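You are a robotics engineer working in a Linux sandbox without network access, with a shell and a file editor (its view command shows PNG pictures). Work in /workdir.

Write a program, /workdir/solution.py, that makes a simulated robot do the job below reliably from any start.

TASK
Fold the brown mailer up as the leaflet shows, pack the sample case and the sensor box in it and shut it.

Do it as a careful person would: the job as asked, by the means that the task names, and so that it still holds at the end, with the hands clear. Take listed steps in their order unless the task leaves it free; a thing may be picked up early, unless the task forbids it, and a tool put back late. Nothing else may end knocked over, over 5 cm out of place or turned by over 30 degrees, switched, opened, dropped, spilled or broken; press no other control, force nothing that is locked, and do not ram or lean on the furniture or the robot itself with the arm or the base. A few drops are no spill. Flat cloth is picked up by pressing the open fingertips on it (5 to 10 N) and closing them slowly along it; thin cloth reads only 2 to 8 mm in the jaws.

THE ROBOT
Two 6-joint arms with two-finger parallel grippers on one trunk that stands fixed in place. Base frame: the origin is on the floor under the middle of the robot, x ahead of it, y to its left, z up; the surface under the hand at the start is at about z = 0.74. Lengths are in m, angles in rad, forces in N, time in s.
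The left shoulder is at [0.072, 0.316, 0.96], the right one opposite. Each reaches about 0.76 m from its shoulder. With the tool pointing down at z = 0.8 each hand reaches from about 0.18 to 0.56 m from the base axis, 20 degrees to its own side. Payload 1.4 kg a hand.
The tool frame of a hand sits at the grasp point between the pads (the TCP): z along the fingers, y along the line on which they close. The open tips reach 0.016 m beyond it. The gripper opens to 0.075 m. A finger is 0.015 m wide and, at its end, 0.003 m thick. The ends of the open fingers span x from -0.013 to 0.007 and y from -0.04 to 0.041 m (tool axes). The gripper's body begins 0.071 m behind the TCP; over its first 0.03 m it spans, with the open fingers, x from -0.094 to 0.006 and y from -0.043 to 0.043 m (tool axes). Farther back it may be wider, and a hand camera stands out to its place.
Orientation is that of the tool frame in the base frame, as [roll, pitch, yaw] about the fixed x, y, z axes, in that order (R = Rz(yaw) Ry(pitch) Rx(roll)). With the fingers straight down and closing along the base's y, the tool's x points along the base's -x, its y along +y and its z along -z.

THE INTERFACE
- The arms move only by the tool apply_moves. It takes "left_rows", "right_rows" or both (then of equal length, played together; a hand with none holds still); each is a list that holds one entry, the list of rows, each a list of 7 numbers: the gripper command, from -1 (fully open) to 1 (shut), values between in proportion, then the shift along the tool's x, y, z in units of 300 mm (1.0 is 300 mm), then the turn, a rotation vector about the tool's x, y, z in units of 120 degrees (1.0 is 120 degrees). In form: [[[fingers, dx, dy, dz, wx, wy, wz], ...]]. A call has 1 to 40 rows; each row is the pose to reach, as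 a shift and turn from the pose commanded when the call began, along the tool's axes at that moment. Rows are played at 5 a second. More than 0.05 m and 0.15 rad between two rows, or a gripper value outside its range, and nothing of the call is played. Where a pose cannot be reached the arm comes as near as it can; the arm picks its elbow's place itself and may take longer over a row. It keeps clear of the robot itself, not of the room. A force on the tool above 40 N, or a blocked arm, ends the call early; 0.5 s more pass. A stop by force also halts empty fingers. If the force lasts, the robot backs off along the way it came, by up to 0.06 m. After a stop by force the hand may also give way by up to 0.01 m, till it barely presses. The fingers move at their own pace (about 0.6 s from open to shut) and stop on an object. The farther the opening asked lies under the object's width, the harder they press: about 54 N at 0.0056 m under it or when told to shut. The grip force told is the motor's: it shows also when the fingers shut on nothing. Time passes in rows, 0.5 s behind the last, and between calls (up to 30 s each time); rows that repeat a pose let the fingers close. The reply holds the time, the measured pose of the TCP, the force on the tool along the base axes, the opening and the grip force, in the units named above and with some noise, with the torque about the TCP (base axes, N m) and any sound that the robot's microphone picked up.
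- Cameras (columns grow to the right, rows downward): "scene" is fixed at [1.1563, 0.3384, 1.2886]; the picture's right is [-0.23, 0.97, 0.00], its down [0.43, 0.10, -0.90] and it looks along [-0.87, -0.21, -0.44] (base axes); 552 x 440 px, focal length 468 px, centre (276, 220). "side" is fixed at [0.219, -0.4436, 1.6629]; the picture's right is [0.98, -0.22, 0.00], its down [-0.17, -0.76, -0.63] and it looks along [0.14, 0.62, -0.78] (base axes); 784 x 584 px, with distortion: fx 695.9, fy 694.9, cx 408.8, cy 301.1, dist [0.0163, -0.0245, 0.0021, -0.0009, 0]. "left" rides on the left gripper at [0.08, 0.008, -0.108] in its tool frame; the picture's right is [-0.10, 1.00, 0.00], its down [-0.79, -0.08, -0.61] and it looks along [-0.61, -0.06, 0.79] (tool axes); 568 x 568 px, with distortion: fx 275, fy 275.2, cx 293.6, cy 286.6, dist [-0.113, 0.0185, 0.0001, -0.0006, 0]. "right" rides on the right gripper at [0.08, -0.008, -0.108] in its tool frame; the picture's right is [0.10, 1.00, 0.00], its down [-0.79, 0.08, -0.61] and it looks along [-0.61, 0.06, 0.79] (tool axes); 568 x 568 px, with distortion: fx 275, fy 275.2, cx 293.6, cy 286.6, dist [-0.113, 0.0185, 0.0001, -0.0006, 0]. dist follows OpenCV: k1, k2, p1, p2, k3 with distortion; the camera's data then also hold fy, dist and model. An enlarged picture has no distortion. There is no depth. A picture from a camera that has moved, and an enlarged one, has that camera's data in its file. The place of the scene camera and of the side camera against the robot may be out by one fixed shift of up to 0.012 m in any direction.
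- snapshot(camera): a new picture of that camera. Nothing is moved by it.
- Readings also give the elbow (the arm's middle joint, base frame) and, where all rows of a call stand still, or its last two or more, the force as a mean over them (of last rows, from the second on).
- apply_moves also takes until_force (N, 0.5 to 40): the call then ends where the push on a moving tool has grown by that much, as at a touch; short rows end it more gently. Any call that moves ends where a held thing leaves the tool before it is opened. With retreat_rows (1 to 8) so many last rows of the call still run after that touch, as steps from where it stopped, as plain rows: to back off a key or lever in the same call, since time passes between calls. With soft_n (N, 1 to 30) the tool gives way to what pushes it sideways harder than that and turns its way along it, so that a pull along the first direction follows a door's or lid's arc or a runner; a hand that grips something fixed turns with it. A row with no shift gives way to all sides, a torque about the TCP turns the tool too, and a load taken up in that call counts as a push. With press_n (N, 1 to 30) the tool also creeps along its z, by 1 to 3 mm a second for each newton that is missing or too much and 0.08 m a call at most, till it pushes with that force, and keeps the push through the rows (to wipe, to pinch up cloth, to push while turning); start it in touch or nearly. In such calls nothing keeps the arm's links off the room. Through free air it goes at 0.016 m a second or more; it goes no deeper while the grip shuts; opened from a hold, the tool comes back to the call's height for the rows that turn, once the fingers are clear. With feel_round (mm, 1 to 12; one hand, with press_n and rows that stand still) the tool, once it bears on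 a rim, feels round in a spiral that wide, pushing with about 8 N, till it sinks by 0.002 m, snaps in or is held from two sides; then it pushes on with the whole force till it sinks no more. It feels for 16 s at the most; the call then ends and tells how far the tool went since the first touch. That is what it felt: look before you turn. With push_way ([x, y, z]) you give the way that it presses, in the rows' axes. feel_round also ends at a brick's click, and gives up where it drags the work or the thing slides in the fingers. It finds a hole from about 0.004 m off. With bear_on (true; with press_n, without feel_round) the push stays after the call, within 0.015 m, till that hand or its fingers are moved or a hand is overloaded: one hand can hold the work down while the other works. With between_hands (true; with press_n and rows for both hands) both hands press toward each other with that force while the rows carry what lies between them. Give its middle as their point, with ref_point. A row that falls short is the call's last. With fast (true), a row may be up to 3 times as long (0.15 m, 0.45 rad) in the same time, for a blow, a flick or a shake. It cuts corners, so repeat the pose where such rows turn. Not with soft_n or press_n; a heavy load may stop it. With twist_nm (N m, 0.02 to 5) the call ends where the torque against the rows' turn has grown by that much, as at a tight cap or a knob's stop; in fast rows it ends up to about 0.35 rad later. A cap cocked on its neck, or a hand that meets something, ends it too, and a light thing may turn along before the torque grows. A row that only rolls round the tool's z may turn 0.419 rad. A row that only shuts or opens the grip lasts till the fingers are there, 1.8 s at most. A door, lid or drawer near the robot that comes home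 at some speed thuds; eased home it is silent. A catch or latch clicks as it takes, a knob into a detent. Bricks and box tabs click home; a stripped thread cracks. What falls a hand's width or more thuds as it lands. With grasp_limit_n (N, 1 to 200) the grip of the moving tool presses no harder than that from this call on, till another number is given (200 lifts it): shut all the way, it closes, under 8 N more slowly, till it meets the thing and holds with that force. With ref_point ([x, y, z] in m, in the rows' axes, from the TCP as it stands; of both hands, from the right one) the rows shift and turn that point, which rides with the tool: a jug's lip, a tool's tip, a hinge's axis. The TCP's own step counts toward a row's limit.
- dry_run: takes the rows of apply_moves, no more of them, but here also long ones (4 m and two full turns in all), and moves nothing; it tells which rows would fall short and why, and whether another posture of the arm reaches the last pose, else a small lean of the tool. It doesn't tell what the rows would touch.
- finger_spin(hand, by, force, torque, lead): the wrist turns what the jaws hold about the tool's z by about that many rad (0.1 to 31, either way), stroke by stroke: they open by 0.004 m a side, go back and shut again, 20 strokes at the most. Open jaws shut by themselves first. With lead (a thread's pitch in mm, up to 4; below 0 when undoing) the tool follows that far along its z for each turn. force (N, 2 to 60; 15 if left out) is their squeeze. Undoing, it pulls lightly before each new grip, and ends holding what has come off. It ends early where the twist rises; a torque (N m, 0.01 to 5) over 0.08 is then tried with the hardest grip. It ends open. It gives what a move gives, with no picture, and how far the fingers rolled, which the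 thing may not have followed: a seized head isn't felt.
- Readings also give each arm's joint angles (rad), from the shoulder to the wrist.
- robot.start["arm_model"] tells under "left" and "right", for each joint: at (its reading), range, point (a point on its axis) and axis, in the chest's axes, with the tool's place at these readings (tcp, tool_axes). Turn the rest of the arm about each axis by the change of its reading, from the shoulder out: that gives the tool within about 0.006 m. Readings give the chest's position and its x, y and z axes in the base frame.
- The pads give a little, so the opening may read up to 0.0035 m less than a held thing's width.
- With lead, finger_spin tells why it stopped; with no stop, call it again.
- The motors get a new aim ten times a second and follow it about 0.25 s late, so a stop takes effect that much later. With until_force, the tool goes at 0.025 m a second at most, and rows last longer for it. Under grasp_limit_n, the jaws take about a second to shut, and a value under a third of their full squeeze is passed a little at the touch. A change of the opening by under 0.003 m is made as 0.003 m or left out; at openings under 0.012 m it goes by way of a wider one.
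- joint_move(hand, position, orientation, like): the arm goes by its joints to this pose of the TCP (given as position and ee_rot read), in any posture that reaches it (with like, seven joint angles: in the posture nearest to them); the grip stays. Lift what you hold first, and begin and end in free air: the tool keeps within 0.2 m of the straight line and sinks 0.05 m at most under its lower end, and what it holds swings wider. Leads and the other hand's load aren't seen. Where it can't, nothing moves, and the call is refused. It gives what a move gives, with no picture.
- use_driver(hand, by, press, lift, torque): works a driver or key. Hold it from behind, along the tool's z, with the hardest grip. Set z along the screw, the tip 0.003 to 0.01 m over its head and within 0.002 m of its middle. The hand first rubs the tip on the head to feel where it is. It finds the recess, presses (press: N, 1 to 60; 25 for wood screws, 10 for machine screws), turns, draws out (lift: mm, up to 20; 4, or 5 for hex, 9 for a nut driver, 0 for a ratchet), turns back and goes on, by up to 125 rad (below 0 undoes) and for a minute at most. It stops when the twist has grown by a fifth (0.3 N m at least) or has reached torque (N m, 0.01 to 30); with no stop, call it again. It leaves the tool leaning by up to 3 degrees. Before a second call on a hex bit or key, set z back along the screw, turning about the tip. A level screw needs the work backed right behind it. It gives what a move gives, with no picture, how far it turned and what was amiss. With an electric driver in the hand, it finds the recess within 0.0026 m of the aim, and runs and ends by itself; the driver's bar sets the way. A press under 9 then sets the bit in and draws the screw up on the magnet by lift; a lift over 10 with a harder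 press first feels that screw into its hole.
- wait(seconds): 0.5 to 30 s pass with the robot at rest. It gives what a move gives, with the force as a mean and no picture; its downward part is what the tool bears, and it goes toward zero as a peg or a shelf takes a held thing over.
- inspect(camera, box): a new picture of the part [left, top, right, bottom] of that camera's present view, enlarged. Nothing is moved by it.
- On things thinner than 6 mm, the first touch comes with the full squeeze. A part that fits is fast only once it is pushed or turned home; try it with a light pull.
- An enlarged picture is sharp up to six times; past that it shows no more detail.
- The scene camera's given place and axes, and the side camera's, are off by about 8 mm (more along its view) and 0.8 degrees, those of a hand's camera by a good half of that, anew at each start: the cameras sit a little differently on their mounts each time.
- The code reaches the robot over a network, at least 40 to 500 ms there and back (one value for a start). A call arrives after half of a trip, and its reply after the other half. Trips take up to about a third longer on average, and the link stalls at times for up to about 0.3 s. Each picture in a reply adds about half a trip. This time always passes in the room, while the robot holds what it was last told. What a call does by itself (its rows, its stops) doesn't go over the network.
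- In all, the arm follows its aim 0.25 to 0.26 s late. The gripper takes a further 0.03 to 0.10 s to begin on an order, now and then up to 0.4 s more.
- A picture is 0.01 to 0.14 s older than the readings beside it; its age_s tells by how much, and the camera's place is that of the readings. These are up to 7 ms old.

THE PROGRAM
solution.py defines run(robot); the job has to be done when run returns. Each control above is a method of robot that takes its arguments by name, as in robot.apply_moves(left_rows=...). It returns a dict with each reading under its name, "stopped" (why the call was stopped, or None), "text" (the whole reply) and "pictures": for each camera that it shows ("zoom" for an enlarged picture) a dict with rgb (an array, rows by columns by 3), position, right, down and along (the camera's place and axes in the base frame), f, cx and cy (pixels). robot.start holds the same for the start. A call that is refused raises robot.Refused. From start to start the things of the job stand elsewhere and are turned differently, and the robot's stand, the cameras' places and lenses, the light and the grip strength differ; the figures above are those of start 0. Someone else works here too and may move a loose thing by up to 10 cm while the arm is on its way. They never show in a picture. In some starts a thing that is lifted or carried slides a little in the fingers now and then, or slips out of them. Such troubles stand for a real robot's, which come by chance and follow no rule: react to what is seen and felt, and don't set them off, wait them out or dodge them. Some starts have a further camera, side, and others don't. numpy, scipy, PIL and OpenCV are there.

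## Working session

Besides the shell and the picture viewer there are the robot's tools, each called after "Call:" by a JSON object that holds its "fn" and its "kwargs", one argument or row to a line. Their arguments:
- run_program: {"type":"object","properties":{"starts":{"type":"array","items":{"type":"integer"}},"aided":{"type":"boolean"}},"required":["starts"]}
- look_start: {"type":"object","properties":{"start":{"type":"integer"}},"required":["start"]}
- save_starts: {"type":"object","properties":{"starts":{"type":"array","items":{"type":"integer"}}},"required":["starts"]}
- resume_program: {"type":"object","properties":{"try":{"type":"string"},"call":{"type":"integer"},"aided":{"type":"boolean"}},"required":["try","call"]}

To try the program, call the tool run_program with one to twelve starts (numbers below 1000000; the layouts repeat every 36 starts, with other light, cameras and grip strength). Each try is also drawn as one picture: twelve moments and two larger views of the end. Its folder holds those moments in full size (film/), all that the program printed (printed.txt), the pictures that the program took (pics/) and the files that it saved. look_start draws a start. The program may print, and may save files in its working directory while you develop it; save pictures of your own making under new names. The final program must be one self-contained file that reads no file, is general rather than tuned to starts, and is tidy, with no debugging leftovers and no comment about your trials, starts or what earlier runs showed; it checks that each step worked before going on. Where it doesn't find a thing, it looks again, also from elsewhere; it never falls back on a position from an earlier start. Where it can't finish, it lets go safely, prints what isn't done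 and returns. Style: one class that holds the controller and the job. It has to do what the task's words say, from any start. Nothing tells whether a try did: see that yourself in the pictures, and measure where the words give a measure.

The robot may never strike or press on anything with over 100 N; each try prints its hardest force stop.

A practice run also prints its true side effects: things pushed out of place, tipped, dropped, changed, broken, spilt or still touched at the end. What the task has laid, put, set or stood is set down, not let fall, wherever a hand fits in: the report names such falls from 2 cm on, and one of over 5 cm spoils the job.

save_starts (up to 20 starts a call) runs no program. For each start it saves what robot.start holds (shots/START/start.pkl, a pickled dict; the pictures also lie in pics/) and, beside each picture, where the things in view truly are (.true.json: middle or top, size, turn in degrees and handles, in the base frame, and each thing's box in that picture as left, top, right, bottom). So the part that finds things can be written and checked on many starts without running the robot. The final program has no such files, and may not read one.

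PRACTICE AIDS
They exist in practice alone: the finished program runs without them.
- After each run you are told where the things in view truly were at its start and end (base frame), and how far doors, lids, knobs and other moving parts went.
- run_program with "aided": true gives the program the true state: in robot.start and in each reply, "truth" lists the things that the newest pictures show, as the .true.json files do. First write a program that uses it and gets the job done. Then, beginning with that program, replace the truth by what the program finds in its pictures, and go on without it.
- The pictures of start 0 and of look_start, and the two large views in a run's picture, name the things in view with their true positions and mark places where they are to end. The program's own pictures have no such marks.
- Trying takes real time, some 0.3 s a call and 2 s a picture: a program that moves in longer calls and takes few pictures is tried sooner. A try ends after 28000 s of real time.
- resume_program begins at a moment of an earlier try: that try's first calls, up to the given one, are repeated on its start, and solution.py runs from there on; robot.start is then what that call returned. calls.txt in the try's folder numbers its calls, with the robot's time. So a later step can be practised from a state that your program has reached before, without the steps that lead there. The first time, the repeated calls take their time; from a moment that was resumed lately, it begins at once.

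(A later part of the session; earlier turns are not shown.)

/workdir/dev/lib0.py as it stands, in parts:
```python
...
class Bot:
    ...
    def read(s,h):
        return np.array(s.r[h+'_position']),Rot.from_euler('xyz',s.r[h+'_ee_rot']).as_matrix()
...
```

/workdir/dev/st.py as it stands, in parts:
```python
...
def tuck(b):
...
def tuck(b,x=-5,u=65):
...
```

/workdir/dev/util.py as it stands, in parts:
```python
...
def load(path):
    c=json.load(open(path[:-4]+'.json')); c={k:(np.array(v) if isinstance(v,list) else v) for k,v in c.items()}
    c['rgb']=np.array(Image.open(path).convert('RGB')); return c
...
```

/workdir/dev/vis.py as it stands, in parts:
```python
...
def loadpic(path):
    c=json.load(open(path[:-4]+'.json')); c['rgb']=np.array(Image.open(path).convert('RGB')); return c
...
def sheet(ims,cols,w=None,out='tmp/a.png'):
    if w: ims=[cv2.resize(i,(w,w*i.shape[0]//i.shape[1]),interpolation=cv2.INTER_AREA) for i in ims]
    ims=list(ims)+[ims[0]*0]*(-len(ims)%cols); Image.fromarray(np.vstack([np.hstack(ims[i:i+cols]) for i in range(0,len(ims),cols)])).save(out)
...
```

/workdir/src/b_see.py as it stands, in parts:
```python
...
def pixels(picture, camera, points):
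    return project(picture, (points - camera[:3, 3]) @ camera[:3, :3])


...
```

View /workdir/tmp/a.png

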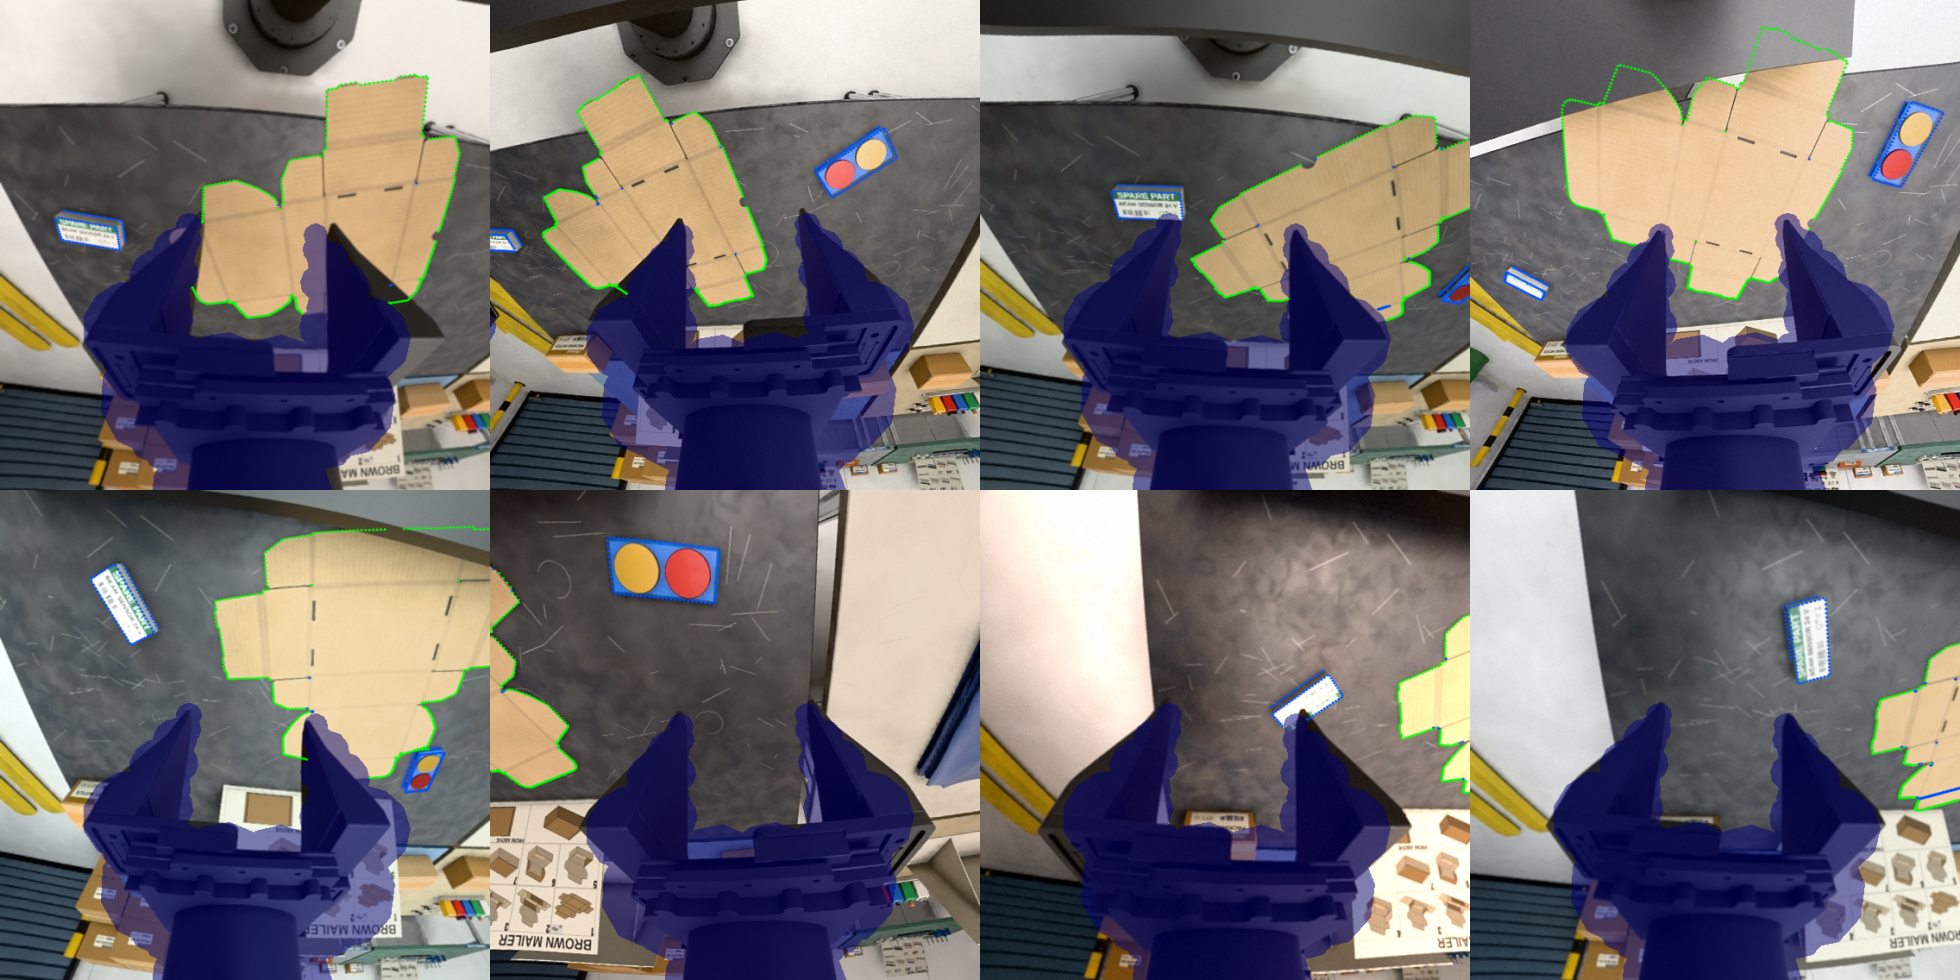

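```bash
cd /workdir; cat > tmp/t2.py <<'P'
for f in('src/a_base','src/b_see','dev/vis'): exec(open(f+'.py').read())
ims=[]
for n,s in[(4,1),(4,-1),(12,1),(23,-1),(35,1),(14,1),(9,-1),(30,-1)]:
    pic=loadpic(f'shots/{n}/pics/000_{NAME[s]}.png')
    for t in(-1,1):
        uv=pixels(pic,MOUNT[s],np.array([[6,t*38.75,16.]]))[0]; m=np.rint(uv).astype(int); im=pic['rgb'][m[1]-25:m[1]+45,m[0]-35:m[0]+35]; im=cv2.resize(im,None,fx=4,fy=4,interpolation=cv2.INTER_CUBIC)
        for P in([[6,t*37.5,16],[6,t*37.5,-20]],[[6,t*40,16],[6,t*45,-12]],[[-6,t*37.5,16],[-40,t*37.5,-20]],[[-6,t*40,16],[-32,t*45,-12]],[[6,t*37.5,16],[-6,t*37.5,16]]):
            a=(pixels(pic,MOUNT[s],np.array(P,float))-m+[35.5,25.5])*4; cv2.polylines(im,[a.astype('i4')],False,(0,255,0),1)
        ims.append(im)
sheet(ims,6)
P
python3 tmp/t2.py
```

```text
(no output)
```

View /workdir/tmp/a.png

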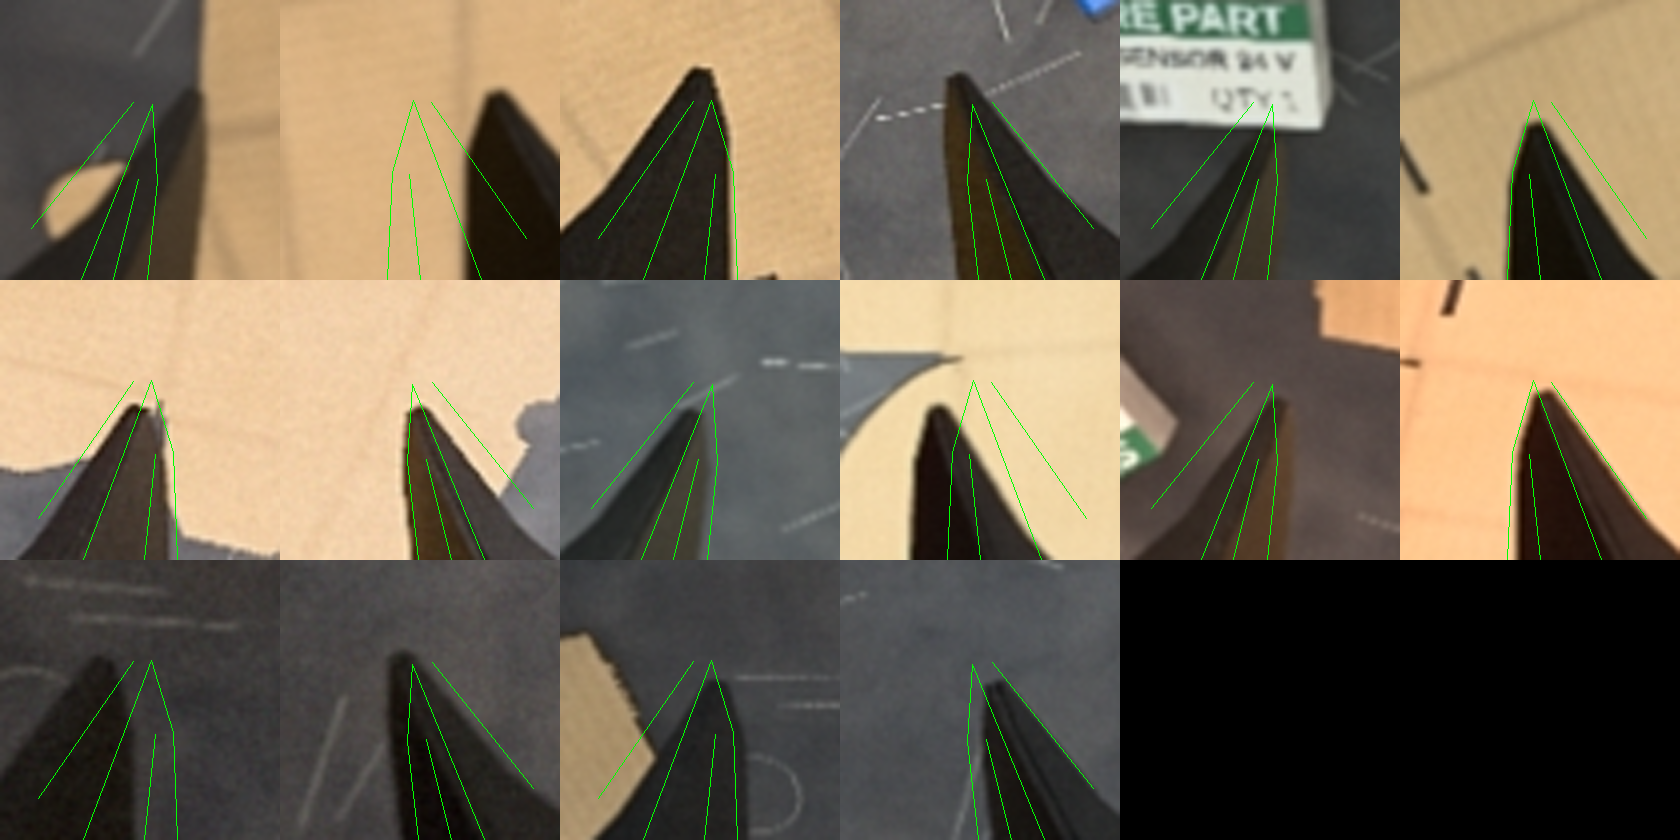

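```bash
cd /workdir; cat runs/*/log.txt | grep '   >' | sed -E 's/[-0-9.]+/N/g' | sort | uniq -c | sort -rn | cut -c1-330 | head -20; python3 -c "
import pickle;print(pickle.load(open('shots/3/start.pkl','rb'))['text'][:100])"; grep -h -B1 -A1 -i "heard" runs/045_start14/log.txt | head; python3 -c "
import pickle;r=pickle.load(open('runs/059_start14/tuck.pkl','rb'))['r'];print(r.keys()); print(r['text'][-400:])"
```

```text
      7    > right hand out of reach, approached as far as the arm can: row N (row N: the arm would meet the robot's body; short by N m and N rad)
      6    > stops so far: N, the hardest at N N
      3    > right hand out of reach, approached as far as the arm can: row N (row N: joint N at its end (N is at the shoulder); short by N m and N rad)
      2    > stopped in row N (right hand): the held thing left the tool; the commanded pose is now the measured one
      2    > right hand out of reach, approached as far as the arm can: row N (row N: the arm would meet the other arm; short by N m and N rad)
      2    > heard: click, click
      1    > stopped in row N (right hand): the force on the tool passed its limit at N N (the readings are from after the stop); the commanded pose is now the measured one
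      1    > left hand out of reach, approached as far as the arm can: row N (row N: the arm would meet the robot's body; short by N m and N rad)
clock: 0.0
left_position: [0.1971, 0.5162, 1.026]
left_ee_rot: [3.14, -0.007, -3.135]
left_force: [-
90.1 71.4 108.7 54.5
   > heard: click, click
257 push l err [ 0 -4 -9] F [-0.8 -0.6 -8.9] gap 9.5  liw=99 lwt=81
dict_keys(['stopped', 'text', 'clock', 'left_position', 'left_ee_rot', 'left_force', 'left_moment', 'left_finger_gap', 'left_finger_force', 'left_joint angles', 'left_elbow', 'right_position', 'right_ee_rot', 'right_force', 'right_moment', 'right_finger_gap', 'right_finger_force', 'right_joint angles', 'right_elbow', "left joints allow a turn about the tool's z of", 'chest position', 'chest axes', 'truth', 'pictures'])
0.448, -1.202]
right_force: [2.6, 5.0, -1.5]
right_moment: [0.03, -0.07, -0.11]
right_finger_gap: 0.0
right_finger_force: 42.0
right_joint angles: [0.829, -0.101, 0.0, 2.485, 0.021, 1.506, -0.942]
right_elbow: [0.0551, -0.3051, 1.223]
left joints allow a turn about the tool's z of: [2.269, -1.92]
chest position: [0.0001, 0.0001, 0.96]
chest axes: [[1.0, 0.0, 0.0], [0.0, 1.0, 0.0], [0.0, 0.0, 1.0]]
```

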